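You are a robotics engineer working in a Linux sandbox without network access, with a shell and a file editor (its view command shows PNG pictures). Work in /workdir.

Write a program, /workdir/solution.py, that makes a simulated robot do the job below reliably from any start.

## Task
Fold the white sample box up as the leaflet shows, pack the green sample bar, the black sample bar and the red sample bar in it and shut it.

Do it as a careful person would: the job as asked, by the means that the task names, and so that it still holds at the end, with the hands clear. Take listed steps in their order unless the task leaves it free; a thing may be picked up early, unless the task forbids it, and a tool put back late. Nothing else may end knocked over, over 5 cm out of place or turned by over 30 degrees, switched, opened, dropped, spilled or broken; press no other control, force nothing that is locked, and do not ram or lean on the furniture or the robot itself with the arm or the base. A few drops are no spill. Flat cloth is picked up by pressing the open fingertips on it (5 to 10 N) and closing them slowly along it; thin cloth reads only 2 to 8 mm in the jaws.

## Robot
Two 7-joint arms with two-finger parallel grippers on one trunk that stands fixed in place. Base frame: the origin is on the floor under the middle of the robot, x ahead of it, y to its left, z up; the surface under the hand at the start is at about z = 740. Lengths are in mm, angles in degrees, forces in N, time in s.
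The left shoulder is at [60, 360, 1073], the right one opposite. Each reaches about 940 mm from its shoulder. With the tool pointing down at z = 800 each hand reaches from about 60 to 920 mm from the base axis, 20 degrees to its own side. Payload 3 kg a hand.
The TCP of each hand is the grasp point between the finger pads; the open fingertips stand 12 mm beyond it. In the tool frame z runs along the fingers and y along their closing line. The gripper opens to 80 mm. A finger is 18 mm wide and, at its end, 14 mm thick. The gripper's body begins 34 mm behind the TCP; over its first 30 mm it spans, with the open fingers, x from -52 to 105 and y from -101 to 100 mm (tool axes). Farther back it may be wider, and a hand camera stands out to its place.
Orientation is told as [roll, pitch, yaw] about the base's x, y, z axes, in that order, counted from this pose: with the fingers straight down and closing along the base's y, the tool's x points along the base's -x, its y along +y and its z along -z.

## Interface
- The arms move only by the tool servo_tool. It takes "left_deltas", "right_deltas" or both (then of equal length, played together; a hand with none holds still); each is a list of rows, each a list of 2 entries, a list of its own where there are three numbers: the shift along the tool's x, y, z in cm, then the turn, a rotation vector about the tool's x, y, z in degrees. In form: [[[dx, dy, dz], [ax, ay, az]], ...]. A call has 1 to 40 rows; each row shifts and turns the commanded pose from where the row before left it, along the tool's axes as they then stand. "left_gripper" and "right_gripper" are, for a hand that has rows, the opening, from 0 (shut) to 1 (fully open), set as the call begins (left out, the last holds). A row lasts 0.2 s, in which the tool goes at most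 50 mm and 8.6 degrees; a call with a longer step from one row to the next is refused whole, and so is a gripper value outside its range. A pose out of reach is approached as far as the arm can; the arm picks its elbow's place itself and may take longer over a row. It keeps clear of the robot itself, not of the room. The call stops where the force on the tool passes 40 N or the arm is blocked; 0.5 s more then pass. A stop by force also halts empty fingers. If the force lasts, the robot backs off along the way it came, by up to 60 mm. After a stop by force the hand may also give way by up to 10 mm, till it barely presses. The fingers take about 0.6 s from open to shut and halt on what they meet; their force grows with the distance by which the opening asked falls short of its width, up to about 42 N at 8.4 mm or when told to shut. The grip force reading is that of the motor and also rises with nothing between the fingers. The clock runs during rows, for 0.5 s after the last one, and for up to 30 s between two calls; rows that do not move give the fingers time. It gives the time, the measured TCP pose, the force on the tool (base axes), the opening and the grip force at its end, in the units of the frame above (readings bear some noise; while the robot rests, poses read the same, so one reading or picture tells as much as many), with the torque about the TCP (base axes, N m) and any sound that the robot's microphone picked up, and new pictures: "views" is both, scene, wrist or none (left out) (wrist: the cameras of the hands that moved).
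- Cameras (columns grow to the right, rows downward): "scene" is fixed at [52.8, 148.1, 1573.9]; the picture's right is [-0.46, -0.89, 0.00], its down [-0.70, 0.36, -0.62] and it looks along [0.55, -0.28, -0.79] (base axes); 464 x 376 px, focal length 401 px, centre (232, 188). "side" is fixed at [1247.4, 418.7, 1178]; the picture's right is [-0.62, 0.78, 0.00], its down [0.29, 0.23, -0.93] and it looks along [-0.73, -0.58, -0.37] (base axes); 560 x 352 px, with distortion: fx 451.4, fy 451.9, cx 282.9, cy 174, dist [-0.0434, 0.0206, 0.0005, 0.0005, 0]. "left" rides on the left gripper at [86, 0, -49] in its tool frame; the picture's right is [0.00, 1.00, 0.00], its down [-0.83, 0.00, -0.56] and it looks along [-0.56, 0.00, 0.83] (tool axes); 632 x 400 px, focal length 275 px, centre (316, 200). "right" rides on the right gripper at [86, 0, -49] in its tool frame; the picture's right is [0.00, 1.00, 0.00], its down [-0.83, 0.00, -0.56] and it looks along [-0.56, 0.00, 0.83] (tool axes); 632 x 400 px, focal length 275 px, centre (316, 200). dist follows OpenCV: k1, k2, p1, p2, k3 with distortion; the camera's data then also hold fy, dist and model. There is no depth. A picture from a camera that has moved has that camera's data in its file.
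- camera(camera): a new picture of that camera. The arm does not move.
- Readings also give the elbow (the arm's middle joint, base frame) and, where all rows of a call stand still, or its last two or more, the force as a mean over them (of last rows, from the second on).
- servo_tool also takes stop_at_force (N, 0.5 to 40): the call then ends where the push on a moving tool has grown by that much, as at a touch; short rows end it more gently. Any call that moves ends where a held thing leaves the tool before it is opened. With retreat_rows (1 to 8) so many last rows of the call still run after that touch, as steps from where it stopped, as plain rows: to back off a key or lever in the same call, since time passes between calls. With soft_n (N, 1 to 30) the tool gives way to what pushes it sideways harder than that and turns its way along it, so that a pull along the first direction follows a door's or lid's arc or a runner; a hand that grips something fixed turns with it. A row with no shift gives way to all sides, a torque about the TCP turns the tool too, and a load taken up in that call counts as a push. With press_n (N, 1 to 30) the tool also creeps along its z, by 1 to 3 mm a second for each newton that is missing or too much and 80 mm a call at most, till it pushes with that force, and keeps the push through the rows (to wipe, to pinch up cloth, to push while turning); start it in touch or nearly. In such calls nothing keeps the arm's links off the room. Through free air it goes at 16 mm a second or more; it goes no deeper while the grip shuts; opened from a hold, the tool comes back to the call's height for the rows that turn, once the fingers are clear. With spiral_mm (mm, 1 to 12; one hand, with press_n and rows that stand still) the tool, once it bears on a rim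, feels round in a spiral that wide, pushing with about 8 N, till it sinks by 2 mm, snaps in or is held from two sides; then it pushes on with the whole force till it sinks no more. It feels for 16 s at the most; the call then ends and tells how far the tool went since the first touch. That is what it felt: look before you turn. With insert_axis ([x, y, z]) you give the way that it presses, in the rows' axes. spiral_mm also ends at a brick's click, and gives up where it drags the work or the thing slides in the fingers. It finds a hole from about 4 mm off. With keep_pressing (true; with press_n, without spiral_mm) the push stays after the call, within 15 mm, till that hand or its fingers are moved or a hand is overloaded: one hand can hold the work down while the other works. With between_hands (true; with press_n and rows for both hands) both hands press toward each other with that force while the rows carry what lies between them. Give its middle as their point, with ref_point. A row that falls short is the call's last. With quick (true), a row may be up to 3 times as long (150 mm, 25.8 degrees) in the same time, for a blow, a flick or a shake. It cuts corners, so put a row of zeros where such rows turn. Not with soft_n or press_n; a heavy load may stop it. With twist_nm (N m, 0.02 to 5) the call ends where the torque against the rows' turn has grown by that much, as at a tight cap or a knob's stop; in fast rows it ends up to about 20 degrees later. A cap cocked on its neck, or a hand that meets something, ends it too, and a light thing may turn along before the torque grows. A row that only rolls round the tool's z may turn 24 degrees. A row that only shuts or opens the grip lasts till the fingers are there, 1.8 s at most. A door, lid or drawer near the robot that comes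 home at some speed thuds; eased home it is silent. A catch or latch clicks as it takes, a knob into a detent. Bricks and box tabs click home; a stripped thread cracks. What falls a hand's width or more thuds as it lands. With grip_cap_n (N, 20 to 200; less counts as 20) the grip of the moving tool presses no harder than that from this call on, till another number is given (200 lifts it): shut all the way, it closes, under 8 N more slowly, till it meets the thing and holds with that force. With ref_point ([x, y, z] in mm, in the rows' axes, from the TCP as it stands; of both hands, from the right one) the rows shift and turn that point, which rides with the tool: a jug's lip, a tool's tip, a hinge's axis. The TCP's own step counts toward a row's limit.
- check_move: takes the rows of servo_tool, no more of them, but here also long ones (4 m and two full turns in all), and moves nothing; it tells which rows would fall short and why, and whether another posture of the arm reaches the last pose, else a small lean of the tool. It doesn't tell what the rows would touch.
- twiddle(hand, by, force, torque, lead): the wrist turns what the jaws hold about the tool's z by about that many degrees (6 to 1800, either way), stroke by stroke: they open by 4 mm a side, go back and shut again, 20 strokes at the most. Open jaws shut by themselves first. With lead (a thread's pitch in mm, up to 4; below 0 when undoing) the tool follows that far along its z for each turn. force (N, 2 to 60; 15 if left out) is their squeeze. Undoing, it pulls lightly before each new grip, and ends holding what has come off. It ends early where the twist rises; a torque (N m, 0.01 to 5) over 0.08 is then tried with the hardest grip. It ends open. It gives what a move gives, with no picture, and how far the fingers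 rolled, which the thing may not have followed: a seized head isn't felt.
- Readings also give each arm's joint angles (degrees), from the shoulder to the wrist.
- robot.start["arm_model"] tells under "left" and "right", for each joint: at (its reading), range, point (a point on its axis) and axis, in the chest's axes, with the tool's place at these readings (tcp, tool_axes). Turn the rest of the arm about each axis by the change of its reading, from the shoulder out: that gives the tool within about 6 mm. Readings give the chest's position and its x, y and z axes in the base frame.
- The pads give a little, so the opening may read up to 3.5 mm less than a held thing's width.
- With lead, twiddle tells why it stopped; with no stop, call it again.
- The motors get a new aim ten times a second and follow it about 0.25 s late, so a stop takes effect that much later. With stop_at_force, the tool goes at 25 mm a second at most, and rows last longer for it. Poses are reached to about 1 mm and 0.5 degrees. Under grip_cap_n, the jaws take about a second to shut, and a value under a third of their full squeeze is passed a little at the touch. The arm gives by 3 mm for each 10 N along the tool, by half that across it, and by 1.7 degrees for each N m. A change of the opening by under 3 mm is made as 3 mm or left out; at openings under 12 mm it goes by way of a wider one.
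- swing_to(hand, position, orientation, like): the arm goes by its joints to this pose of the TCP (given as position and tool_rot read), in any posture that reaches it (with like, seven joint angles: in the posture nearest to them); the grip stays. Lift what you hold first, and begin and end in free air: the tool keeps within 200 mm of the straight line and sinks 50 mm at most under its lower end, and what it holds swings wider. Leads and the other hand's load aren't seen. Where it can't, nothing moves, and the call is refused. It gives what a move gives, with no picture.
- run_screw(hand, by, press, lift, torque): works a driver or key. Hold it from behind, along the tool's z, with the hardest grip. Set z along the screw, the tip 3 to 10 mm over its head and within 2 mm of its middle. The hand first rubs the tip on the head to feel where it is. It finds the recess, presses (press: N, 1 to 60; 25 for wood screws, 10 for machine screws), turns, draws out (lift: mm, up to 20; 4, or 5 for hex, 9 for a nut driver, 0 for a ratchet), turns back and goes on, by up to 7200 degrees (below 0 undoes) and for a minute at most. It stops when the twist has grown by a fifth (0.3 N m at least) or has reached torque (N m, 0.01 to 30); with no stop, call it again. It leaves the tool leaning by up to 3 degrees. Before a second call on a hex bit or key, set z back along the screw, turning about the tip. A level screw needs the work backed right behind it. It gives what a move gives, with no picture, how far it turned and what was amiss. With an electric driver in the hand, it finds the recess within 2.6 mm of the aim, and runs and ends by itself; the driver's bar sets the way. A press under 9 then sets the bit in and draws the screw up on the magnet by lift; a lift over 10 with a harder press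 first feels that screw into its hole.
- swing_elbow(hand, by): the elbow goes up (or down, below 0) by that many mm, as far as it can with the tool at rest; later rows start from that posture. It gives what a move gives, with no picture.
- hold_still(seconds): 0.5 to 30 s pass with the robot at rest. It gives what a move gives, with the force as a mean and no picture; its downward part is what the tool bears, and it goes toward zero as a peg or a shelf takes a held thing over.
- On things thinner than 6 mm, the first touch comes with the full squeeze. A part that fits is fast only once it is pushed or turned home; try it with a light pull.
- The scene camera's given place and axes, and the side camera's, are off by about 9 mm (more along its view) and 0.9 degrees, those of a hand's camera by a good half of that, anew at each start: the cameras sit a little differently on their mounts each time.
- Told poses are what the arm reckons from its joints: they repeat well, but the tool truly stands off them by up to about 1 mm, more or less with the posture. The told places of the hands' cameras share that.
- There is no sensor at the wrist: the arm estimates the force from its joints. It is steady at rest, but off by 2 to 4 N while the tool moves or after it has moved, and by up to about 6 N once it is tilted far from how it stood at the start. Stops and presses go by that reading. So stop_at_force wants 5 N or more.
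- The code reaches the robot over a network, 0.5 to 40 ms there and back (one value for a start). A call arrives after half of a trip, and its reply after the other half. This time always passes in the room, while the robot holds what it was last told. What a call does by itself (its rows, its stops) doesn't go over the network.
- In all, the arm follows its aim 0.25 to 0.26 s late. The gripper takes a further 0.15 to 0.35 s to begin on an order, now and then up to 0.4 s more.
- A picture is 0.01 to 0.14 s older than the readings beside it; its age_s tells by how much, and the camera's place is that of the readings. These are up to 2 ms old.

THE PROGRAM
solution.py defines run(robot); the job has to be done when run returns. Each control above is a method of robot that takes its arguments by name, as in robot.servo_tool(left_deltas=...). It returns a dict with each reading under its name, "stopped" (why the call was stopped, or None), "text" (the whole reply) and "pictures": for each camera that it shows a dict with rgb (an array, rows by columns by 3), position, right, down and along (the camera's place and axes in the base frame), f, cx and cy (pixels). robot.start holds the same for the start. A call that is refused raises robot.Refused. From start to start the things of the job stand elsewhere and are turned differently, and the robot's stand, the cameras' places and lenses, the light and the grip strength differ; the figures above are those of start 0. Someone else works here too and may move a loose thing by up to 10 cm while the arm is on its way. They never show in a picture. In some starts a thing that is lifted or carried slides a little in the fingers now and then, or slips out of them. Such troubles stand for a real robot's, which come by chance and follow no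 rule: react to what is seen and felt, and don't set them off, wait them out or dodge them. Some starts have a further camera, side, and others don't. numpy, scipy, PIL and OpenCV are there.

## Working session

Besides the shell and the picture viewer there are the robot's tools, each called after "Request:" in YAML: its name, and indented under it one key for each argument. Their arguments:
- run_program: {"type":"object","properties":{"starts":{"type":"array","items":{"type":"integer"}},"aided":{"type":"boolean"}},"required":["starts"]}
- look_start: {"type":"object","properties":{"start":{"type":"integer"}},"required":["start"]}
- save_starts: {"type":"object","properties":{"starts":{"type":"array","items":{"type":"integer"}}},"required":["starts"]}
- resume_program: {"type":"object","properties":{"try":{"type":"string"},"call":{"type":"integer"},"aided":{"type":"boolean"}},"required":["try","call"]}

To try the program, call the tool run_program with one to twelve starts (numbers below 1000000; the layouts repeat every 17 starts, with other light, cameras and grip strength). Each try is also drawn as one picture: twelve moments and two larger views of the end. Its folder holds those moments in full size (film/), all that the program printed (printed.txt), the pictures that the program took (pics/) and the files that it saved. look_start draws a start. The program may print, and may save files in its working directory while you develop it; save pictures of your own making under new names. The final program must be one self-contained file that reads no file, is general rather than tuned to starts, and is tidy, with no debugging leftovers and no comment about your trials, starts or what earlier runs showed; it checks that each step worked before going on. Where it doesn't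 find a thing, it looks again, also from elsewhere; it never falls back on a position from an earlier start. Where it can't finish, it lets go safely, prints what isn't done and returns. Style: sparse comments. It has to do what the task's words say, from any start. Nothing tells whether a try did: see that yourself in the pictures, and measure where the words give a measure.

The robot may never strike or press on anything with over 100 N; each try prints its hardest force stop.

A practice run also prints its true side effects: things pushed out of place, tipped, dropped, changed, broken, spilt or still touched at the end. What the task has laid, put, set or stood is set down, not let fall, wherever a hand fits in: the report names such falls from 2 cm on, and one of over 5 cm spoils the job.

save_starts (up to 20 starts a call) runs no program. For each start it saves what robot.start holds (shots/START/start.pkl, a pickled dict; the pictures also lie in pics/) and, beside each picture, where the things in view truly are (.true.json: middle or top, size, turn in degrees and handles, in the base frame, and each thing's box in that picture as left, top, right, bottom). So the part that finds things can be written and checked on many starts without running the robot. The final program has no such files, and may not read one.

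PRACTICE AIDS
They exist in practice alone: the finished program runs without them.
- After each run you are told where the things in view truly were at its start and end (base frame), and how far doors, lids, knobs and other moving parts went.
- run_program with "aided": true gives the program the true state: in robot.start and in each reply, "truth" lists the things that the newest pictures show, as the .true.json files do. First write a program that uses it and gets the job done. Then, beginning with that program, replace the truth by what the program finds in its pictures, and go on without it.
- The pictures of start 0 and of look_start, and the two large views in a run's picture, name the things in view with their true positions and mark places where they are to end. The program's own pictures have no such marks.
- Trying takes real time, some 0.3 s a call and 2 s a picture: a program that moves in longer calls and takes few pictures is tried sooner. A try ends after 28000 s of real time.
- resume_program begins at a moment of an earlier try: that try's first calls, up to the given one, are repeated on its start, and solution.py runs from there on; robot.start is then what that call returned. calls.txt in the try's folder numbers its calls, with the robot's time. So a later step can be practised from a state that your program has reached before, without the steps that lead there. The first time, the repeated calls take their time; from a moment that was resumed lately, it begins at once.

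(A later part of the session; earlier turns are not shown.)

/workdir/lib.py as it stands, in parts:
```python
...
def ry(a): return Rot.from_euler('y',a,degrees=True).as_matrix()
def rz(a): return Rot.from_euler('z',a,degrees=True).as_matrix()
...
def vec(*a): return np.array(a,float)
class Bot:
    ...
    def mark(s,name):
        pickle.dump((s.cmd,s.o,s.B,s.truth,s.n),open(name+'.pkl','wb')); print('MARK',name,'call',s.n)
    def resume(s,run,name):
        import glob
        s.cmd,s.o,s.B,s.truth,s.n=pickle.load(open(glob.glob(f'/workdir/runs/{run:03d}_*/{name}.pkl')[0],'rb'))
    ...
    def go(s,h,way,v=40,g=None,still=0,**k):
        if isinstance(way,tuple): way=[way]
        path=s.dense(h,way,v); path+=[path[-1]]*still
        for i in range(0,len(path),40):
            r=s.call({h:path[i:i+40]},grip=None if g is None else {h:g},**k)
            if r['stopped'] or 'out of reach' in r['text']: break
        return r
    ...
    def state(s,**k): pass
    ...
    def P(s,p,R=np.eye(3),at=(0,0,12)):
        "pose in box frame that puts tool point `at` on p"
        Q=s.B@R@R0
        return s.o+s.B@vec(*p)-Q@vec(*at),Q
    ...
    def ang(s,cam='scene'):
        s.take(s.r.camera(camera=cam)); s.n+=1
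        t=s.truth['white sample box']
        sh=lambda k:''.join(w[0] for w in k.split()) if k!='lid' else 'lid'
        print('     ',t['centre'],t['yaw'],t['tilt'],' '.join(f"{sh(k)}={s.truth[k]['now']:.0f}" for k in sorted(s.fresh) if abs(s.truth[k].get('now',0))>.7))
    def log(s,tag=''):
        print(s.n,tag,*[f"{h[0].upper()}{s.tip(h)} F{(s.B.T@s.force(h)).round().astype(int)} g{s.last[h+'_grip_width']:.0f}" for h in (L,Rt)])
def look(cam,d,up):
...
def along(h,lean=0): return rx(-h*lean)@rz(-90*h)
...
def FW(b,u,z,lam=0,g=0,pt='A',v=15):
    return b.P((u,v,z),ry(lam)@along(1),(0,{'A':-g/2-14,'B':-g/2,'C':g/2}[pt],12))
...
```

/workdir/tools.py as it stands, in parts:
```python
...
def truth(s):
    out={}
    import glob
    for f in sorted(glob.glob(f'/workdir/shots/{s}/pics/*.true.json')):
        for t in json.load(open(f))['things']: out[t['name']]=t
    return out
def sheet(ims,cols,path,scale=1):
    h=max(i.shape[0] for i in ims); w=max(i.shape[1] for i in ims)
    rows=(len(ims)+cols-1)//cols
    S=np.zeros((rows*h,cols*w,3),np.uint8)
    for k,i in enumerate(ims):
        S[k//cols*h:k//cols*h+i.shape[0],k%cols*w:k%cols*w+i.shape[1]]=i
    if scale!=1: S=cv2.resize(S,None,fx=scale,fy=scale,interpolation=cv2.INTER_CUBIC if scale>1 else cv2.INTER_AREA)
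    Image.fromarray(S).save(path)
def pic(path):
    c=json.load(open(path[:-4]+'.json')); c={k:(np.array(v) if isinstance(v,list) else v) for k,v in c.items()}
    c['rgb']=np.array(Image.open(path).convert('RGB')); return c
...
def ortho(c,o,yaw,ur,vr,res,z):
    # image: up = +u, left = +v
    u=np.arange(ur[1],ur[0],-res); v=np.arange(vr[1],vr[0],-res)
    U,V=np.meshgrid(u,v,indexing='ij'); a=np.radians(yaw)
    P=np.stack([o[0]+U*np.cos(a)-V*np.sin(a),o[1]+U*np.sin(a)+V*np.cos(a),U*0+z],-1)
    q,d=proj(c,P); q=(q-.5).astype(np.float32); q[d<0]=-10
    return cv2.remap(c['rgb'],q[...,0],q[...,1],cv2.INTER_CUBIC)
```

Request:
run_program:
  starts: [0]
  aided: true

```text
start 0: the program ran to its end; ended at 202 s after 95 calls; force stops 0; side effects: carton is still touched; carton inner is still touched; picture: runs/014_start0/film.png
truly, at the start (base frame, mm): white sample box middle [585.0, -111.0, 741.0], turned 81.0 degrees; green sample bar middle [807.0, 24.0, 749.0], turned -118.0 degrees; white sample box inside top [584.0, -111.0, 743.0], turned 81.0 degrees; black sample bar middle [825.0, -121.0, 749.0], turned -166.0 degrees; red sample bar middle [829.0, -229.0, 749.0], turned -4.0 degrees; sample box leaflet middle [538.0, -405.0, 873.0], turned -177.0 degrees; white sample box left back ear middle [470.0, -212.0, 741.0], turned to 0.0 degrees (shut 90.0, open 0.0); white sample box left side middle [567.0, -228.0, 741.0], turned to 0.0 degrees (shut 90.0, open 0.0); white sample box left lid wing middle [377.0, -187.0, 741.0], turned to 0.0 degrees (shut 90.0, open 0.0); white sample box right side middle [604.0, 6.0, 741.0], turned to 0.0 degrees (shut 90.0, open 0.0); white sample box right back ear middle [507.0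, 21.0, 741.0], turned to 0.0 degrees (shut 90.0, open 0.0); white sample box right front ear middle [703.0, -10.0, 741.0], turned to -0.0 degrees (shut 90.0, open 0.0); white sample box left front ear middle [666.0, -243.0, 741.0], turned to -0.0 degrees (shut 90.0, open 0.0); white sample box back wall middle [488.0, -95.0, 741.0], turned to -0.0 degrees (shut 90.0, open 0.0); white sample box lid middle [396.0, -81.0, 741.0], turned to 0.0 degrees (shut 90.0, open 0.0); white sample box right lid wing middle [411.0, 26.0, 741.0], turned to 0.0 degrees (shut 90.0, open 0.0)
truly, at the end (base frame, mm): white sample box middle [505.0, -27.0, 741.0], turned 90.0 degrees; green sample bar middle [807.0, 24.0, 749.0], turned -118.0 degrees; black sample bar middle [825.0, -121.0, 749.0], turned -166.0 degrees; red sample bar middle [829.0, -229.0, 749.0], turned -4.0 degrees; white sample box wall top middle [576.0, -28.0, 786.0], turned to 69.0 degrees (shut 90.0, open 0.0); white sample box inner wall middle [552.0, -28.0, 790.0], turned to 9.2 degrees (shut 90.0, open 0.0); white sample box front wall middle [581.0, -28.0, 763.0], turned to 92.8 degrees (shut 90.0, open 0.0); white sample box back wall middle [407.0, -27.0, 742.0], turned to 0.0 degrees (shut 90.0, open 0.0); white sample box right front ear middle [566.0, 48.0, 766.0], turned to 117.9 degrees (shut 90.0, open 0.0); white sample box left back ear middle [426.0, -103.0, 766.0], turned to 77.9 degrees (shut 90.0, open 0.0); white sample box right back ear middle [428.0, 49.0, 766.0], turned to 78.6 degrees (shut 90.0, open 0.0); white sample box left front ear middle [565.0, -104.0, 766.0], turned to 118.5 degrees (shut 90.0, open 0.0); white sample box left side middle [505.0, -127.0, 763.0], turned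 to 81.6 degrees (shut 90.0, open 0.0); white sample box right side middle [506.0, 72.0, 763.0], turned to 81.8 degrees (shut 90.0, open 0.0); white sample box lid middle [314.0, -26.0, 742.0], turned to -0.0 degrees (shut 90.0, open 0.0); white sample box left lid wing middle [310.0, -135.0, 742.0], turned to 0.1 degrees (shut 90.0, open 0.0)
truly, parts that move: white sample box left back ear turns from 90 (shut) to 0 (open) degrees: 0 at the start, 0 to 134.5 on the way, 77.9 at the end; white sample box left side turns from 90 (shut) to 0 (open) degrees: 0 at the start, 0 to 133.4 on the way, 81.6 at the end; white sample box left lid wing turns from 90 (shut) to 0 (open) degrees: 0 at the start, 0 to 0.1 on the way, 0.1 at the end; white sample box right side turns from 90 (shut) to 0 (open) degrees: 0 at the start, 0 to 134.3 on the way, 81.8 at the end; white sample box right back ear turns from 90 (shut) to 0 (open) degrees: 0 at the start, -0.3 to 135.5 on the way, 78.6 at the end; white sample box right front ear turns from 90 (shut) to 0 (open) degrees: -0 at the start, -0.3 to 140.4 on the way, 117.9 at the end; white sample box left front ear turns from 90 (shut) to 0 (open) degrees: -0 at the start, -0 to 139.9 on the way, 118.5 at the end; white sample box back wall turns from 90 (shut) to 0 (open) degrees: -0 at the start, -0.5 to 0.4 on the way, 0 at the end
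78
23 hold L[-35.2  34.5   4.4] F[-7  5 23] g0 R[  35.2 -160.4   99.8] F[-1  0 -1] g0
25 push L[-34.7  34.8   4.4] F[-6  6 23] g0 R[  35.7 -151.3    0.2] F[ -1 -18   4] g0
26 bent L[-34.2  35.9   4.7] F[-6  8 22] g0 R[ 35.7 -86.1  26. ] F[ 0 -2  4] g0
      [506.0, -27.0, 742.0] 89.0 0 ls=78 rs=78
MARK b call 30
37 ear L[-43.9  76.   30.1] F[ 3 -1  0] g7 R[151.3 -19.8   4.4] F[-4 -2 12] g0
      [506.0, -28.0, 742.0] 89.0 0 fw=-1 ls=78 rbe=79 rs=76
48 ear L[149.4  18.4   4.8] F[-4  4 13] g0 R[-43.5 -75.6  30. ] F[ 5  1 -2] g8
      [507.0, -28.0, 742.0] 89.0 0 fw=-1 lbe=78 ls=76 rbe=79 rs=76
59 ear L[37.5 74.8 29.8] F[-3 -1  0] g6 R[-201.1  -19.4    3.8] F[-3 -3 22] g0
      [507.0, -28.0, 742.0] 89.0 0 lbe=78 ls=76 rbe=79 rfe=82 rs=76
70 ear L[-202.2   20.3    4.3] F[-3  3 17] g0 R[ 38.  -74.9  29.6] F[-1  0  0] g6
      [507.0, -28.0, 742.0] 89.0 0 lbe=78 lfe=81 ls=76 rbe=79 rfe=82 rs=76
MARK c call 74
77 hold L[196.2  15.2  89.6] F[-2  1 -1] g0 R[-44.  -12.2   5.6] F[-4 -3 22] g0
79 push L[176.1  18.2   1.5] F[16  2 -1] g0 R[-46.6 -11.9   5.3] F[-13  -5  25] g0
80 lift L[169.1  17.9  29.1] F[9 4 3] g0 R[-46.6 -11.8   5.3] F[-12  -5  24] g0
      [504.0, -27.0, 741.0] 90.0 0 fw=10 iw=9 lbe=78 lfe=81 ls=76 rbe=79 rfe=82 rs=76 wt=10
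82 lift L[146.   17.2  54.3] F[ 4  5 -1] g0 R[-46.3 -11.8   5.3] F[-12  -5  24] g0
      [504.0, -27.0, 741.0] 90.0 0 fw=14 iw=14 lbe=78 lfe=81 ls=76 rbe=79 rfe=82 rs=76 wt=42
84 lift L[113.   16.5  69.8] F[4 4 1] g0 R[-45.9 -11.7   5.6] F[-11  -5  23] g0
      [504.0, -28.0, 741.0] 90.0 0 fw=33 iw=12 lbe=78 lfe=81 ls=76 rbe=79 rfe=82 rs=76 wt=60
86  L[116.4  15.2  67.8] F[2 1 1] g38 R[-45.8 -11.6   5.6] F[-10  -4  24] g0
      [505.0, -28.0, 741.0] 90.0 0 fw=43 iw=11 lbe=78 lfe=81 ls=76 rbe=79 rfe=82 rs=76 wt=69
88 (65, 70, 15) L[94.8 15.  61.8] F[4 3 2] g38 R[-45.6 -11.5   5.6] F[-10  -4  24] g0
      [505.0, -27.0, 741.0] 90.0 0 fw=60 iw=9 lbe=78 lfe=81 ls=76 rbe=79 rfe=82 rs=76 wt=70
90 (50, 66, 22) L[77.8 14.9 54.4] F[2 2 2] g38 R[-45.4 -11.4   5.6] F[-10  -4  23] g0
      [505.0, -27.0, 741.0] 90.0 0 fw=74 iw=9 lbe=78 lfe=91 ls=76 rbe=79 rfe=90 rs=76 wt=68
92 (38, 59, 25) L[66.  15.  48.2] F[0 4 8] g38 R[-45.3 -11.6   5.5] F[-9 -4 23] g0
      [505.0, -27.0, 741.0] 90.0 0 fw=85 iw=9 lbe=78 lfe=106 ls=78 rbe=79 rfe=106 rs=78 wt=68
94 (31, 54, 25) L[58.7 15.  43.5] F[-1  1  7] g38 R[-45.2 -11.5   5.5] F[-8 -4 22] g0
      [505.0, -27.0, 741.0] 90.0 0 fw=93 iw=9 lbe=78 lfe=118 ls=82 rbe=79 rfe=118 rs=82 wt=69
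MARK d call 95
```

```bash
cd /workdir
cat > e.py <<'E'
def run(robot):
    b=Bot(robot); b.resume(14,'d'); b.state(rs=80,ls=80,rfe=90,lfe=90,rbe=80,lbe=80)
    F=lambda *a,**k:FW(b,*a,**k); RH=rz(-42)@ry(-12)@along(-1,17)
    def step(u,z,lam,g):
        r=b.go(L,F(u,z,lam,g,'C'),g=g,still=3,stop_at_force=25); b.log(str((u,z,lam,g))); b.ang('side')
        if r['stopped']: raise SystemExit
    step(79,35,35,44)
    step(78.5,35,25,40)
    step(78.5,33,15,36)
    b.go(Rt,[b.P((-45,-15,40),RH),b.P((-80,-120,120),RH)]); b.log('off'); b.ang('side')
    step(78.5,31,5,33)
    step(78.5,27,0,28)
    step(78.5,20,0,22)
    step(78.5,15,0,16)
    step(78.5,13,0,10)
    step(78.5,13,0,6)
    b.go(L,F(73.5,13,0,0,'C'),g=30,still=3); b.ang('side')
    b.go(L,F(73.5,120,0,0,'C')); b.ang('side')
    b.mark('e')
E
cat lib.py e.py > solution.py; python3 dry.py 10
```

```text
100 [('l', [61.0, 15.0, 38.0])] [(7, 'body-block')]
102 [('r', [-80.0, -120.0, 120.0])] [(-1, 'body-block')]
-- e
```

Request:
resume_program:
  try: "014_start0"
  call: 95
  aided: true

```text
start 0: the program ran to its end; ended at 222 s after 24 calls; force stops 0; side effects: carton front is still touched; carton inner is still touched; picture: runs/015_start0/film.png
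truly, at the start (base frame, mm): white sample box middle [585.0, -111.0, 741.0], turned 81.0 degrees; green sample bar middle [807.0, 24.0, 749.0], turned -118.0 degrees; white sample box inside top [584.0, -111.0, 743.0], turned 81.0 degrees; black sample bar middle [825.0, -121.0, 749.0], turned -166.0 degrees; red sample bar middle [829.0, -229.0, 749.0], turned -4.0 degrees; sample box leaflet middle [538.0, -405.0, 873.0], turned -177.0 degrees; white sample box left back ear middle [470.0, -212.0, 741.0], turned to 0.0 degrees (shut 90.0, open 0.0); white sample box left side middle [567.0, -228.0, 741.0], turned to 0.0 degrees (shut 90.0, open 0.0); white sample box left lid wing middle [377.0, -187.0, 741.0], turned to 0.0 degrees (shut 90.0, open 0.0); white sample box right side middle [604.0, 6.0, 741.0], turned to 0.0 degrees (shut 90.0, open 0.0); white sample box right back ear middle [507.0, 21.0, 741.0], turned to 0.0 degrees (shut 90.0, open 0.0); white sample box right front ear middle [703.0, -10.0, 741.0], turned to -0.0 degrees (shut 90.0, open 0.0); white sample box left front ear middle [666.0, -243.0, 741.0], turned to -0.0 degrees (shut 90.0, open 0.0); white sample box back wall middle [488.0, -95.0, 741.0], turned to -0.0 degrees (shut 90.0, open 0.0); white sample box lid middle [396.0, -81.0, 741.0], turned to 0.0 degrees (shut 90.0, open 0.0); white sample box right lid wing middle [411.0, 26.0, 741.0], turned to 0.0 degrees (shut 90.0, open 0.0)
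truly, at the end (base frame, mm): white sample box middle [523.0, -26.0, 824.0], turned 89.0 degrees; green sample bar middle [807.0, 24.0, 749.0], turned -118.0 degrees; white sample box inside top [521.0, -26.0, 825.0], turned 89.0 degrees; black sample bar middle [825.0, -121.0, 749.0], turned -166.0 degrees; red sample bar middle [829.0, -229.0, 749.0], turned -4.0 degrees; white sample box inner wall middle [569.0, -28.0, 869.0], turned to 60.6 degrees (shut 90.0, open 0.0); white sample box front wall middle [590.0, -28.0, 869.0], turned to 86.9 degrees (shut 90.0, open 0.0); white sample box wall top middle [581.0, -28.0, 889.0], turned to 81.7 degrees (shut 90.0, open 0.0); white sample box right front ear middle [587.0, 42.0, 869.0], turned to 89.3 degrees (shut 90.0, open 0.0); white sample box left back ear middle [440.0, -98.0, 820.0], turned to 77.7 degrees (shut 90.0, open 0.0); white sample box left front ear middle [584.0, -98.0, 868.0], turned to 89.3 degrees (shut 90.0, open 0.0); white sample box left side middle [514.0, -123.0, 844.0], turned to 88.5 degrees (shut 90.0, open 0.0); white sample box right side middle [518.0, 71.0, 846.0], turned to 88.5 degrees (shut 90.0, open 0.0); white sample box left lid wing middle [335.0, -130.0, 767.0], turned to 0.1 degrees (shut 90.0, open 0.0); white sample box back wall middle [429.0, -24.0, 794.0], turned to 1.4 degrees (shut 90.0, open 0.0); white sample box right back ear middle [443.0, 49.0, 822.0], turned to 78.4 degrees (shut 90.0, open 0.0)
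truly, parts that move: white sample box left back ear turns from 90 (shut) to 0 (open) degrees: 0 at the start, 0 to 134.5 on the way, 77.7 at the end; white sample box left side turns from 90 (shut) to 0 (open) degrees: 0 at the start, 0 to 133.4 on the way, 88.5 at the end; white sample box left lid wing turns from 90 (shut) to 0 (open) degrees: 0 at the start, 0 to 0.1 on the way, 0.1 at the end; white sample box right side turns from 90 (shut) to 0 (open) degrees: 0 at the start, 0 to 134.3 on the way, 88.5 at the end; white sample box right back ear turns from 90 (shut) to 0 (open) degrees: 0 at the start, -0.3 to 135.5 on the way, 78.4 at the end; white sample box right front ear turns from 90 (shut) to 0 (open) degrees: -0 at the start, -0.3 to 140.4 on the way, 89.3 at the end; white sample box left front ear turns from 90 (shut) to 0 (open) degrees: -0 at the start, -0 to 139.9 on the way, 89.3 at the end; white sample box back wall turns from 90 (shut) to 0 (open) degrees: -0 at the start, -0.5 to 1.4 on the way, 1.4 at the end
96 (79, 35, 35, 44) L[58.5 15.2 48.1] F[3 2 2] g44 R[-45.  -11.4   5.6] F[-9 -4 23] g0
      [505.0, -27.0, 741.0] 90.0 0 fw=92 iw=6 lbe=78 lfe=105 ls=80 rbe=79 rfe=103 rs=82 wt=59
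98 (78.5, 35, 25, 40) L[58.1 15.1 45.5] F[2 1 4] g40 R[-44.8 -11.4   5.6] F[-8 -4 23] g0
      [505.0, -27.0, 741.0] 90.0 0 fw=92 iw=10 lbe=78 lfe=108 ls=83 rbe=79 rfe=105 rs=84 wt=66
100 (78.5, 33, 15, 36) L[58.4 15.1 40.2] F[0 2 6] g36 R[-44.7 -11.3   5.6] F[-8 -3 23] g0
      [506.0, -27.0, 741.0] 90.0 0 fw=91 iw=12 lbe=78 lfe=107 ls=88 rbe=79 rfe=104 rs=88 wt=81
102 off L[58.6 14.9 39.8] F[0 1 3] g36 R[ -81.6 -119.5  119.7] F[-1  0 -2] g0
      [506.0, -28.0, 741.0] 90.0 0 fw=91 iw=10 lbe=78 lfe=106 ls=89 rbe=79 rfe=102 rs=88 wt=83
104 (78.5, 31, 5, 33) L[60.  14.6 37.1] F[-1  3  7] g33 R[ -81.8 -119.4  119.6] F[-1  0 -1] g0
      [506.0, -28.0, 741.0] 90.0 0 fw=90 iw=13 lbe=78 lfe=101 ls=92 rbe=79 rfe=97 rs=91 wt=92
106 (78.5, 27, 0, 28) L[61.7 14.2 28.8] F[-1  3  4] g28 R[ -81.8 -119.4  119.6] F[-1  0 -1] g0
      [502.0, -27.0, 741.0] 89.0 0 fw=90 iw=38 lbe=78 lfe=91 ls=90 rbe=78 rfe=91 rs=90 wt=96
108 (78.5, 20, 0, 22) L[64.4 14.2 21.5] F[0 0 3] g22 R[ -81.7 -119.5  119.6] F[-1  0  0] g0
      [505.0, -27.0, 741.0] 89.0 0 fw=90 iw=53 lbe=78 lfe=90 ls=90 rbe=78 rfe=90 rs=90 wt=97
110 (78.5, 15, 0, 16) L[67.7 14.3 17. ] F[0 0 5] g20 R[ -81.7 -119.5  119.6] F[-1  0  0] g0
      [507.0, -27.0, 741.0] 89.0 0 fw=89 iw=63 lbe=78 lfe=90 ls=90 rbe=78 rfe=90 rs=90 wt=94
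112 (78.5, 13, 0, 10) L[69.3 14.  16.9] F[-4  2  8] g18 R[ -81.8 -119.5  119.7] F[-1  0  0] g0
      [508.0, -27.0, 741.0] 89.0 0 fw=90 iw=73 lbe=78 lfe=90 ls=89 rbe=78 rfe=90 rs=89 wt=87
114 (78.5, 13, 0, 6) L[71.5 13.8 17.1] F[-3  2  8] g18 R[ -81.8 -119.5  119.7] F[-1  0  0] g0
      [510.0, -27.0, 741.0] 89.0 0 fw=90 iw=79 lbe=78 lfe=90 ls=89 rbe=78 rfe=90 rs=89 wt=83
      [514.0, -27.0, 742.0] 89.0 0 fw=88 iw=66 lbe=78 lfe=89 ls=89 rbe=78 rfe=89 rs=89 wt=84
      [523.0, -26.0, 825.0] 89.0 18 bw=1 fw=87 iw=61 lbe=78 lfe=89 ls=88 rbe=78 rfe=89 rs=88 wt=82
MARK e call 119
```

```bash
cd /workdir && python3 -c "
from tools import *
seen=set()
for s in range(17):
  for k,t in truth(s).items():
    if 'moves' in t and k not in seen and any(w in k for w in ('inner','top','flap','front wall',' lid')):
        seen.add(k); print(s,{a:b for a,b in t.items() if a!='box'},truth(s)['white sample box']['centre'],truth(s)['white sample box']['yaw'])
"; cat > e.py <<'E'
def run(robot):
    b=Bot(robot); b.resume(14,'d'); b.state(rs=80,ls=80,rfe=90,lfe=90,rbe=80,lbe=80)
    F=lambda *a,**k:FW(b,*a,**k); RH=rz(-42)@ry(-12)@along(-1,17)
    def step(u,z,lam,g,gc=None,still=3,show=True):
        r=b.go(L,F(u,z,lam,g,'C'),g=gc or g,still=still,stop_at_force=25)
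        if show: b.log(str((u,z,lam,g))+str(r['left_grip_force'])); b.ang('side')
        if r['stopped']: raise SystemExit
    step(79,35,35,44,show=0)
    b.go(Rt,[b.P((-50,-20,25),RH),b.P((-100,-120,110),RH)]); b.log('off'); b.ang('side')
    step(78.5,35,25,40,show=0)
    step(78.5,33,15,36,show=0)
    step(78.5,31,5,33,show=0)
    step(78.5,27,0,28,show=0)
    step(78.5,18,0,26)
    step(78.5,8,0,26)
    b.mark('e')
    step(78.5,8,0,22,16,8)
    step(78.5,8,6,19,10,8)
    step(78.5,8,12,16,6,8)
    step(78.5,8,0,11,4,8)
    b.go(L,F(73.5,10,0,0,'C'),g=50,still=3); b.ang('side')
    b.mark('f')
E
cat lib.py e.py > solution.py; python3 dry.py 10
```

```text
0 {'name': 'white sample box left lid wing', 'centre': [377.0, -187.0, 741.0], 'handles': [[366.0, -197.0, 741.0]], 'moves': 'turns', 'axis': [-0.99, 0.16, 0.0], 'pivot': [382.0, -172.0, 741.0], 'now': 0.0, 'shut_open': [90.0, 0.0]} [585.0, -111.0, 741.0] 81.0
0 {'name': 'white sample box lid', 'centre': [396.0, -81.0, 741.0], 'moves': 'turns', 'axis': [0.16, 0.99, 0.0], 'pivot': [467.0, -92.0, 741.0], 'now': 0.0, 'shut_open': [90.0, 0.0]} [585.0, -111.0, 741.0] 81.0
0 {'name': 'white sample box right lid wing', 'centre': [411.0, 26.0, 741.0], 'handles': [[403.0, 39.0, 741.0]], 'moves': 'turns', 'axis': [0.99, -0.16, 0.0], 'pivot': [411.0, 10.0, 741.0], 'now': 0.0, 'shut_open': [90.0, 0.0]} [585.0, -111.0, 741.0] 81.0
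1 {'name': 'white sample box lid flap', 'centre': [331.0, -178.0, 741.0], 'handles': [[322.0, -178.0, 741.0]], 'moves': 'turns', 'axis': [0.02, 1.0, 0.0], 'pivot': [349.0, -179.0, 741.0], 'now': 0.0, 'shut_open': [90.0, 0.0]} [611.0, -184.0, 741.0] 89.0
2 {'name': 'white sample box front wall', 'centre': [638.0, -112.0, 741.0], 'moves': 'turns', 'axis': [-0.12, -0.99, 0.0], 'pivot': [617.0, -110.0, 741.0], 'now': -0.0, 'shut_open': [90.0, 0.0]} [540.0, -101.0, 741.0] 83.0
3 {'name': 'white sample box wall top', 'centre': [686.0, -299.0, 741.0], 'moves': 'turns', 'axis': [-0.57, -0.82, 0.0], 'pivot': [683.0, -296.0, 741.0], 'now': -0.0, 'shut_open': [90.0, 0.0]} [585.0, -228.0, 741.0] 55.0
3 {'name': 'white sample box inner wall', 'centre': [706.0, -312.0, 741.0], 'handles': [[716.0, -320.0, 741.0]], 'moves': 'turns', 'axis': [-0.57, -0.82, 0.0], 'pivot': [688.0, -300.0, 741.0], 'now': 0.0, 'shut_open': [90.0, 0.0]} [585.0, -228.0, 741.0] 55.0Traceback (most recent call last):
  File "/workdir/dry.py", line 29, in <module>
    m['run'](Fake())
    ~~~~~~~~^^^^^^^^
  File "solution.py", line 193, in run
    step(78.5,18,0,26)
    ~~~~^^^^^^^^^^^^^^
  File "solution.py", line 185, in step
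    if show: b.log(str((u,z,lam,g))+str(r['left_grip_force'])); b.ang('side')
                                        ~^^^^^^^^^^^^^^^^^^^
KeyError: 'left_grip_force'
```

Request:
resume_program:
  try: "014_start0"
  call: 95
  aided: true

```text
start 0: the program ran to its end; ended at 227 s after 21 calls; force stops 0; side effects: none; picture: runs/016_start0/film.png
truly, at the start (base frame, mm): white sample box middle [585.0, -111.0, 741.0], turned 81.0 degrees; green sample bar middle [807.0, 24.0, 749.0], turned -118.0 degrees; white sample box inside top [584.0, -111.0, 743.0], turned 81.0 degrees; black sample bar middle [825.0, -121.0, 749.0], turned -166.0 degrees; red sample bar middle [829.0, -229.0, 749.0], turned -4.0 degrees; sample box leaflet middle [538.0, -405.0, 873.0], turned -177.0 degrees; white sample box left back ear middle [470.0, -212.0, 741.0], turned to 0.0 degrees (shut 90.0, open 0.0); white sample box left side middle [567.0, -228.0, 741.0], turned to 0.0 degrees (shut 90.0, open 0.0); white sample box left lid wing middle [377.0, -187.0, 741.0], turned to 0.0 degrees (shut 90.0, open 0.0); white sample box right side middle [604.0, 6.0, 741.0], turned to 0.0 degrees (shut 90.0, open 0.0); white sample box right back ear middle [507.0, 21.0, 741.0], turned to 0.0 degrees (shut 90.0, open 0.0); white sample box right front ear middle [703.0, -10.0, 741.0], turned to -0.0 degrees (shut 90.0, open 0.0); white sample box left front ear middle [666.0, -243.0, 741.0], turned to -0.0 degrees (shut 90.0, open 0.0); white sample box back wall middle [488.0, -95.0, 741.0], turned to -0.0 degrees (shut 90.0, open 0.0); white sample box lid middle [396.0, -81.0, 741.0], turned to 0.0 degrees (shut 90.0, open 0.0); white sample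 box right lid wing middle [411.0, 26.0, 741.0], turned to 0.0 degrees (shut 90.0, open 0.0)
truly, at the end (base frame, mm): white sample box middle [505.0, -27.0, 742.0], turned 89.0 degrees; green sample bar middle [807.0, 24.0, 749.0], turned -118.0 degrees; white sample box inside top [504.0, -27.0, 743.0], turned 89.0 degrees; black sample bar middle [825.0, -121.0, 749.0], turned -166.0 degrees; red sample bar middle [829.0, -229.0, 749.0], turned -4.0 degrees; white sample box front wall middle [582.0, -29.0, 763.0], turned to 89.7 degrees (shut 90.0, open 0.0); white sample box inner wall middle [575.0, -28.0, 766.0], turned to 108.1 degrees (shut 90.0, open 0.0); white sample box wall top middle [579.0, -29.0, 786.0], turned to 70.0 degrees (shut 90.0, open 0.0); white sample box right front ear middle [580.0, 42.0, 764.0], turned to 89.6 degrees (shut 90.0, open 0.0); white sample box right side middle [507.0, 70.0, 763.0], turned to 88.2 degrees (shut 90.0, open 0.0); white sample box left back ear middle [426.0, -99.0, 764.0], turned to 77.7 degrees (shut 90.0, open 0.0); white sample box left side middle [504.0, -125.0, 763.0], turned to 88.2 degrees (shut 90.0, open 0.0); white sample box left lid wing middle [309.0, -132.0, 742.0], turned to 0.1 degrees (shut 90.0, open 0.0); white sample box right back ear middle [428.0, 47.0, 764.0], turned to 78.4 degrees (shut 90.0, open 0.0); white sample box back wall middle [407.0, -26.0, 742.0], turned to -0.0 degrees (shut 90.0, open 0.0); white sample box lid middle [314.0, -24.0, 742.0], turned to 0.0 degrees (shut 90.0, open 0.0)
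truly, parts that move: white sample box left back ear turns from 90 (shut) to 0 (open) degrees: 0 at the start, 0 to 77.9 on the way, 77.7 at the end; white sample box left side turns from 90 (shut) to 0 (open) degrees: 0 at the start, 0 to 91.8 on the way, 88.2 at the end; white sample box left lid wing turns from 90 (shut) to 0 (open) degrees: 0 at the start, 0 to 0.1 on the way, 0.1 at the end; white sample box right side turns from 90 (shut) to 0 (open) degrees: 0 at the start, 0 to 90 on the way, 88.2 at the end; white sample box right back ear turns from 90 (shut) to 0 (open) degrees: 0 at the start, 0 to 78.6 on the way, 78.4 at the end; white sample box right front ear turns from 90 (shut) to 0 (open) degrees: -0 at the start, -0 to 117.9 on the way, 89.6 at the end; white sample box left front ear turns from 90 (shut) to 0 (open) degrees: -0 at the start, -0 to -0 on the way, -0 at the end; white sample box back wall turns from 90 (shut) to 0 (open) degrees: -0 at the start, -1.3 to -0 on the way, -0 at the end
97 off L[58.9 15.1 47.9] F[1 3 4] g44 R[-101.8 -118.9  110.4] F[-1 -3 -1] g0
      [504.0, -28.0, 741.0] 90.0 0 fw=90 iw=7 lbe=78 ls=80 rbe=79 rfe=100 rs=82 wt=60
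103 (78.5, 18, 0, 26)4.1 L[63.3 14.7 18.8] F[-1  1  2] g24 R[-101.7 -119.   110.2] F[-1 -1 -1] g0
      [504.0, -28.0, 741.0] 90.0 0 fw=89 iw=54 lbe=78 ls=90 rbe=78 rfe=90 rs=90 wt=98
105 (78.5, 8, 0, 26)2.4 L[63.6 15.  10.5] F[0 2 6] g27 R[-101.8 -119.   110.2] F[-1 -1 -1] g0
      [506.0, -28.0, 741.0] 89.0 0 fw=89 iw=56 lbe=78 ls=90 rbe=78 rfe=90 rs=90 wt=98
MARK e call 106
107 (78.5, 8, 0, 22)20.1 L[65.5 14.9  9.2] F[0 2 5] g20 R[-101.7 -119.   110.2] F[-1 -1 -1] g0
      [505.0, -27.0, 741.0] 89.0 0 fw=90 iw=80 lbe=78 ls=89 rbe=78 rfe=90 rs=89 wt=82
109 (78.5, 8, 6, 19)22.1 L[67.5 15.5  9.3] F[1 1 3] g14 R[-101.7 -119.   110.2] F[-2 -1 -1] g0
      [504.0, -27.0, 741.0] 89.0 0 fw=89 iw=97 lbe=78 ls=88 rbe=78 rfe=90 rs=88 wt=74
111 (78.5, 8, 12, 16)42.3 L[68.3 14.8  9.8] F[0 2 0] g13 R[-101.8 -119.   110.2] F[-2  0 -1] g0
      [504.0, -27.0, 749.0] 89.0 6 bw=-1 fw=89 iw=102 lbe=78 ls=88 rbe=78 rfe=90 rs=88 wt=72
113 (78.5, 8, 0, 11)25.6 L[71.  14.7  9.1] F[0 3 5] g9 R[-101.8 -119.   110.2] F[-2  0 -1] g0
      [505.0, -27.0, 742.0] 89.0 0 fw=90 iw=108 lbe=78 ls=88 rbe=78 rfe=90 rs=88 wt=72
      [505.0, -27.0, 742.0] 89.0 0 fw=90 iw=108 lbe=78 ls=88 rbe=78 rfe=90 rs=88 wt=70
MARK f call 116
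```

```bash
cd /workdir
cat > e.py <<'E'
def run(robot):
    b=Bot(robot); b.resume(16,'f'); b.state(rs=88,ls=88,rfe=90,lfe=90,rbe=80,lbe=80,fw=90,wt=80,iw=100)
    F=lambda *a,**k:FW(b,*a,**k)
    b.go(L,F(73.5,80,0,0,'C'))
    def shot():
        p,R=look(b.o+b.B@vec(-15,50,105),b.B@vec(85,0,-95),b.B@vec(-1,0,0))
        b.go(L,(p,R),g=80,still=2); b.ang('left')
    b.go(L,b.P((73.5,0,120))); shot()
    b.go(L,[b.P((73.5,0,120)),b.P((73.5,0,55))],g=0)
    for z in (44,40,36,33):
        r=b.go(L,b.P((73.5,0,z)),v=3,still=3); b.log(); b.ang('side')
    print(r['text'])
    b.go(L,b.P((73.5,0,120))); shot()
E
cat lib.py e.py > solution.py; python3 dry.py 10
```

```text
119 [('l', [23.0, 50.0, 7.0])] [(-1, 'block-rs'), (-30, 'block-table')]
121 [('l', [74.0, -0.0, 55.0])] [(-22, 'l7-body'), (-1, 'body-rbe'), (-25, 'block-table')]

131 [('l', [23.0, 50.0, 7.0])] [(-22, 'l7-body'), (-1, 'body-base'), (-30, 'block-table')]
```

Request:
resume_program:
  try: "016_start0"
  call: 116
  aided: true

```text
start 0: the program ran to its end; ended at 251 s after 16 calls; force stops 0; side effects: none; picture: runs/017_start0/film.png
truly, at the start (base frame, mm): white sample box middle [585.0, -111.0, 741.0], turned 81.0 degrees; green sample bar middle [807.0, 24.0, 749.0], turned -118.0 degrees; white sample box inside top [584.0, -111.0, 743.0], turned 81.0 degrees; black sample bar middle [825.0, -121.0, 749.0], turned -166.0 degrees; red sample bar middle [829.0, -229.0, 749.0], turned -4.0 degrees; sample box leaflet middle [538.0, -405.0, 873.0], turned -177.0 degrees; white sample box left back ear middle [470.0, -212.0, 741.0], turned to 0.0 degrees (shut 90.0, open 0.0); white sample box left side middle [567.0, -228.0, 741.0], turned to 0.0 degrees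 (shut 90.0, open 0.0); white sample box left lid wing middle [377.0, -187.0, 741.0], turned to 0.0 degrees (shut 90.0, open 0.0); white sample box right side middle [604.0, 6.0, 741.0], turned to 0.0 degrees (shut 90.0, open 0.0); white sample box right back ear middle [507.0, 21.0, 741.0], turned to 0.0 degrees (shut 90.0, open 0.0); white sample box right front ear middle [703.0, -10.0, 741.0], turned to -0.0 degrees (shut 90.0, open 0.0); white sample box left front ear middle [666.0, -243.0, 741.0], turned to -0.0 degrees (shut 90.0, open 0.0); white sample box back wall middle [488.0, -95.0, 741.0], turned to -0.0 degrees (shut 90.0, open 0.0); white sample box lid middle [396.0, -81.0, 741.0], turned to 0.0 degrees (shut 90.0, open 0.0); white sample box right lid wing middle [411.0, 26.0, 741.0], turned to 0.0 degrees (shut 90.0, open 0.0)
truly, at the end (base frame, mm): white sample box middle [498.0, -17.0, 741.0], turned 92.0 degrees; green sample bar middle [807.0, 24.0, 749.0], turned -118.0 degrees; white sample box inside top [496.0, -17.0, 743.0], turned 92.0 degrees; black sample bar middle [825.0, -121.0, 749.0], turned -166.0 degrees; red sample bar middle [829.0, -229.0, 749.0], turned -4.0 degrees; white sample box wall top middle [572.0, -14.0, 786.0], turned to 70.4 degrees (shut 90.0, open 0.0); white sample box inner wall middle [567.0, -14.0, 766.0], turned to 107.1 degrees (shut 90.0, open 0.0); white sample box front wall middle [575.0, -14.0, 763.0], turned to 89.6 degrees (shut 90.0, open 0.0); white sample box right front ear middle [569.0, 56.0, 764.0], turned to 89.5 degrees (shut 90.0, open 0.0); white sample box left back ear middle [422.0, -93.0, 764.0], turned to 77.7 degrees (shut 90.0, open 0.0); white sample box right side middle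 [495.0, 80.0, 763.0], turned to 88.2 degrees (shut 90.0, open 0.0); white sample box left side middle [501.0, -114.0, 763.0], turned to 88.1 degrees (shut 90.0, open 0.0); white sample box left lid wing middle [308.0, -131.0, 742.0], turned to 0.1 degrees (shut 90.0, open 0.0); white sample box right back ear middle [411.0, 56.0, 764.0], turned to 63.1 degrees (shut 90.0, open 0.0); white sample box back wall middle [400.0, -20.0, 742.0], turned to 0.0 degrees (shut 90.0, open 0.0); white sample box lid middle [307.0, -23.0, 741.0], turned to -0.0 degrees (shut 90.0, open 0.0)
truly, parts that move: white sample box left back ear turns from 90 (shut) to 0 (open) degrees: 0 at the start, 0 to 77.9 on the way, 77.7 at the end; white sample box left side turns from 90 (shut) to 0 (open) degrees: 0 at the start, 0 to 91.8 on the way, 88.1 at the end; white sample box left lid wing turns from 90 (shut) to 0 (open) degrees: 0 at the start, 0 to 0.1 on the way, 0.1 at the end; white sample box right side turns from 90 (shut) to 0 (open) degrees: 0 at the start, 0 to 90 on the way, 88.2 at the end; white sample box right back ear turns from 90 (shut) to 0 (open) degrees: 0 at the start, 0 to 78.6 on the way, 63.1 at the end; white sample box right front ear turns from 90 (shut) to 0 (open) degrees: -0 at the start, -0 to 117.9 on the way, 89.5 at the end; white sample box left front ear turns from 90 (shut) to 0 (open) degrees: -0 at the start, -0 to -0 on the way, -0 at the end; white sample box back wall turns from 90 (shut) to 0 (open) degrees: -0 at the start, -1.3 to -0 on the way, 0 at the end
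   ! 119 left hand out of reach, approached as far as the arm can: row 15 (row 15: joint 5 at its end (1 is at the shoulder); short by 5.0 mm and 7.0 degrees)
      [499.0, -16.0, 742.0] 92.0 0 fw=90 iw=108 lbe=78 ls=88 rbe=63 rfe=90 rs=89 wt=70
122  L[74.9 -0.2 47.7] F[-1  1 10] g0 R[-102.1 -119.1  110.1] F[-1 -2 -1] g0
      [499.0, -17.0, 742.0] 92.0 0 fw=90 iw=108 lbe=78 ls=88 rbe=63 rfe=90 rs=88 wt=70
124  L[75.1 -0.3 47.6] F[-2  3 16] g0 R[-102.2 -119.1  110.2] F[-1 -2 -1] g0
      [499.0, -17.0, 742.0] 92.0 0 fw=90 iw=108 lbe=78 ls=88 rbe=63 rfe=90 rs=88 wt=70
126  L[75.9 -0.5 47.7] F[-4  4 23] g0 R[-102.4 -119.1  110.1] F[-1 -2 -1] g0
      [500.0, -17.0, 743.0] 92.0 1 bw=-1 fw=90 iw=107 lbe=78 ls=88 rbe=63 rfe=90 rs=88 wt=70
128  L[76.8 -0.8 47.6] F[-4  5 29] g0 R[-102.5 -119.1  110.1] F[-1 -2 -1] g0
      [500.0, -17.0, 745.0] 92.0 2 bw=-1 fw=90 iw=107 lbe=78 ls=88 rbe=63 rfe=90 rs=88 wt=71
time: 245.7
left_position: [583.8, -29.8, 799.6]
left_tool_rot: [-0.4, 0.1, -0.8]
left_ft_force: [-3.5, 5.0, 29.3]
left_mean force: [-3.29, 5.18, 29.16]
left_moment: [0.02, 0.27, 0.02]
left_grip_width: 0.0
left_grip_force: 22.2
left_joint angles: [72.3, 50.0, -40.0, 100.0, 43.4, 46.5, 10.2]
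left_elbow: [196.1, 107.1, 1228.0]
right_position: [398.7, -146.6, 861.3]
right_tool_rot: [-12.7, -16.6, 50.9]
right_ft_force: [-1.5, -1.5, -0.9]
right_mean force: [-1.48, -1.55, -0.84]
right_moment: [0.22, -0.03, 0.15]
right_grip_width: 0.0
right_grip_force: 29.0
right_joint angles: [104.6, 9.1, -55.5, 161.7, 55.6, -6.1, -54.7]
right_elbow: [100.9, -250.1, 1378.1]
left joints allow a turn about the tool's z of: [270.0, -90.0]
chest position: [-0.6, 0.0, 1073.1]
chest axes: [[1.0, 0.0, 0.0006], [0.0, 1.0, -0.0001], [-0.0006, 0.0001, 1.0]]
   ! 131 left hand out of reach, approached as far as the arm can: row 11 (row 11: the arm would meet the other arm; short by 5.0 mm and 6.0 degrees)
      [498.0, -17.0, 741.0] 92.0 0 fw=90 iw=107 lbe=78 ls=88 rbe=63 rfe=90 rs=88 wt=70
```

```bash
cd /workdir && python3 -c "
from tools import *
import glob
fs=sorted(glob.glob('runs/017_start0/pics/*_left.png')); ss=sorted(glob.glob('runs/017_start0/pics/*_side.png'))
print(fs)
a=pic(fs[-1])['rgb']; b=cv2.resize(pic(ss[-1])['rgb'][130:330,200:516],None,fx=2,fy=2,interpolation=cv2.INTER_CUBIC)
sheet([a,b],2,'v/a.png',1.1)"
```

```text
['runs/017_start0/pics/151_left.png', 'runs/017_start0/pics/164_left.png']
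```

View /workdir/v/a.png

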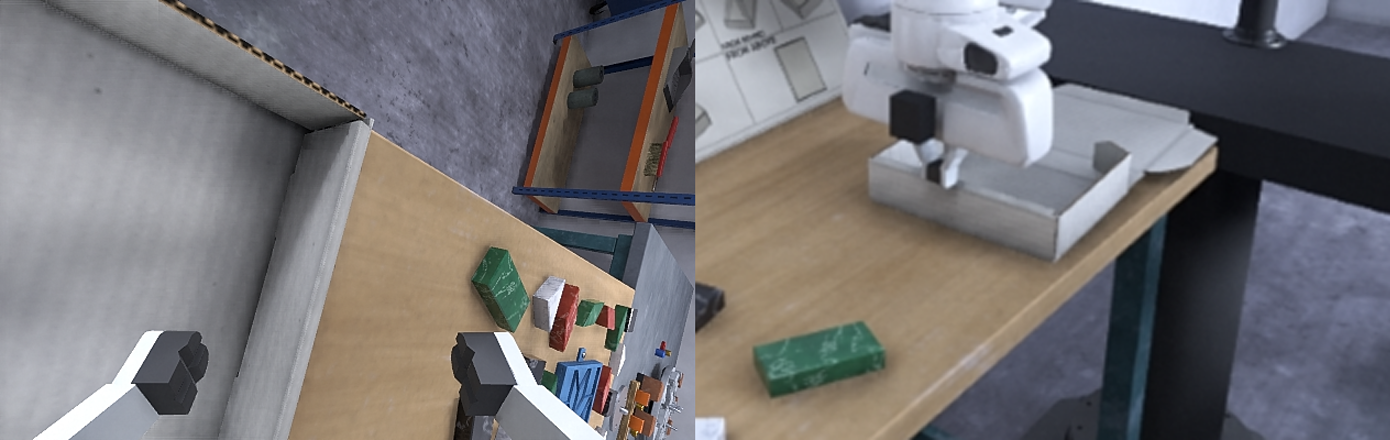

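```bash
cd /workdir && python3 -c "
from tools import *
ims=[]
for f in ['runs/017_start0/pics/151_left.png','runs/017_start0/pics/164_left.png']:
    c=pic(f); print(c['position'],c['along'])
    im=ortho(c,(497,-17),2,(45,95),(-20,100),.125,743); ims.append(im)
sheet(ims,1,'v/a.png')"; grep -il click runs/*/printed.txt; ls runs/016_start0
```

```text
[493.5 -34.  877.3] [ 0.6252 -0.0701 -0.7774]
[492.4  29.1 885.8] [ 0.5938  0.0565 -0.8025]
calls.txt
e.pkl
f.pkl
film
film.png
pics
printed.txt
solution.py
```

View /workdir/v/a.png

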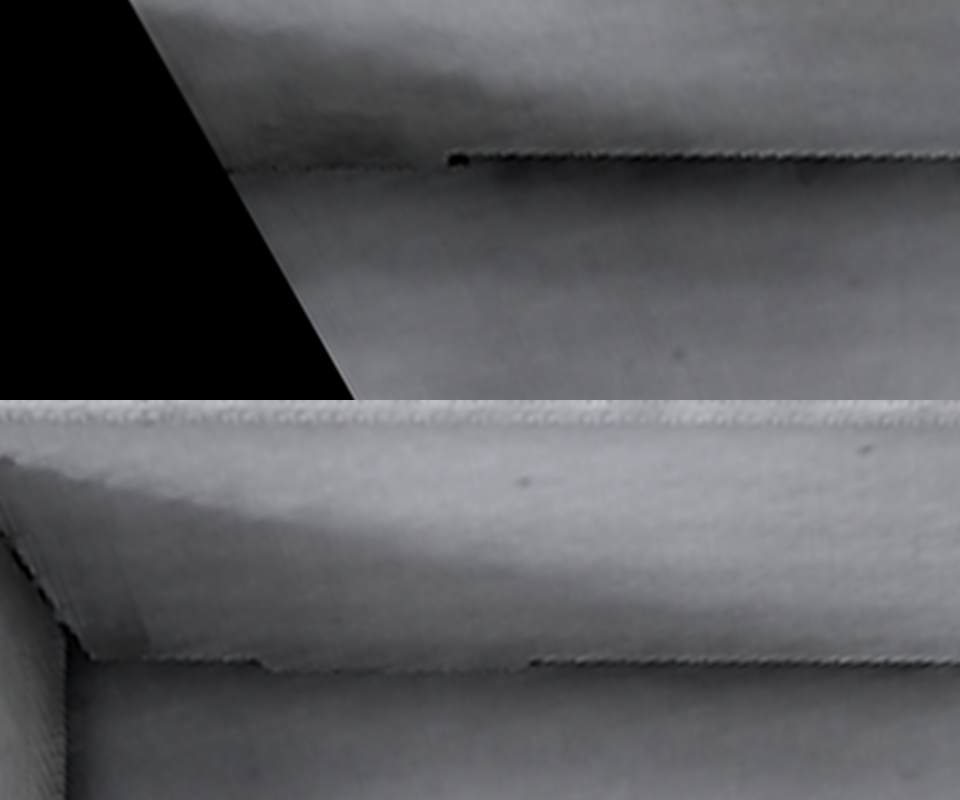

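```bash
cd /workdir
cat > e.py <<'E'
def run(robot):
    b=Bot(robot); b.resume(16,'f'); b.state(rs=88,ls=88,rfe=90,lfe=90,rbe=80,lbe=80,fw=90,wt=80,iw=100)
    F=lambda *a,**k:FW(b,*a,**k)
    keys=set()
    def step(u,z,lam,g,still=6):
        r=b.go(L,F(u,z,lam,0,'C'),g=g,v=3,still=still)
        b.log(str((u,z,lam,g))+str(r.get('left_grip_force'))+' w'+str(r.get('left_grip_width'))); print({k:str(r[k])[:80] for k in set(r)-keys if k not in ('pictures','truth','text')} if keys else ''); keys.update(r); b.ang('side')
    step(73.5,12,0,14)
    step(73.5,12,0,0)
    step(73.5,4,0,0)
    step(73.5,4,-6,0)
    step(73.5,0,-6,0)
    step(73.5,4,0,0)
    step(73.5,10,0,40)
    b.mark('g')
E
cat lib.py e.py > solution.py; python3 dry.py 10
```

```text
{}
121 [('l', [73.0, 15.0, 4.0])] [(2, 'body-wt')]
{}
123 [('l', [73.0, 15.0, 4.0])] [(3, 'body-wt')]
{}
125 [('l', [73.0, 15.0, 0.0])] [(-1, 'body-wt')]
{}
127 [('l', [73.0, 15.0, 4.0])] [(1, 'body-wt')]
{}
129 [('l', [73.0, 15.0, 10.0])] [(5, 'body-wt')]
{}
-- g
```

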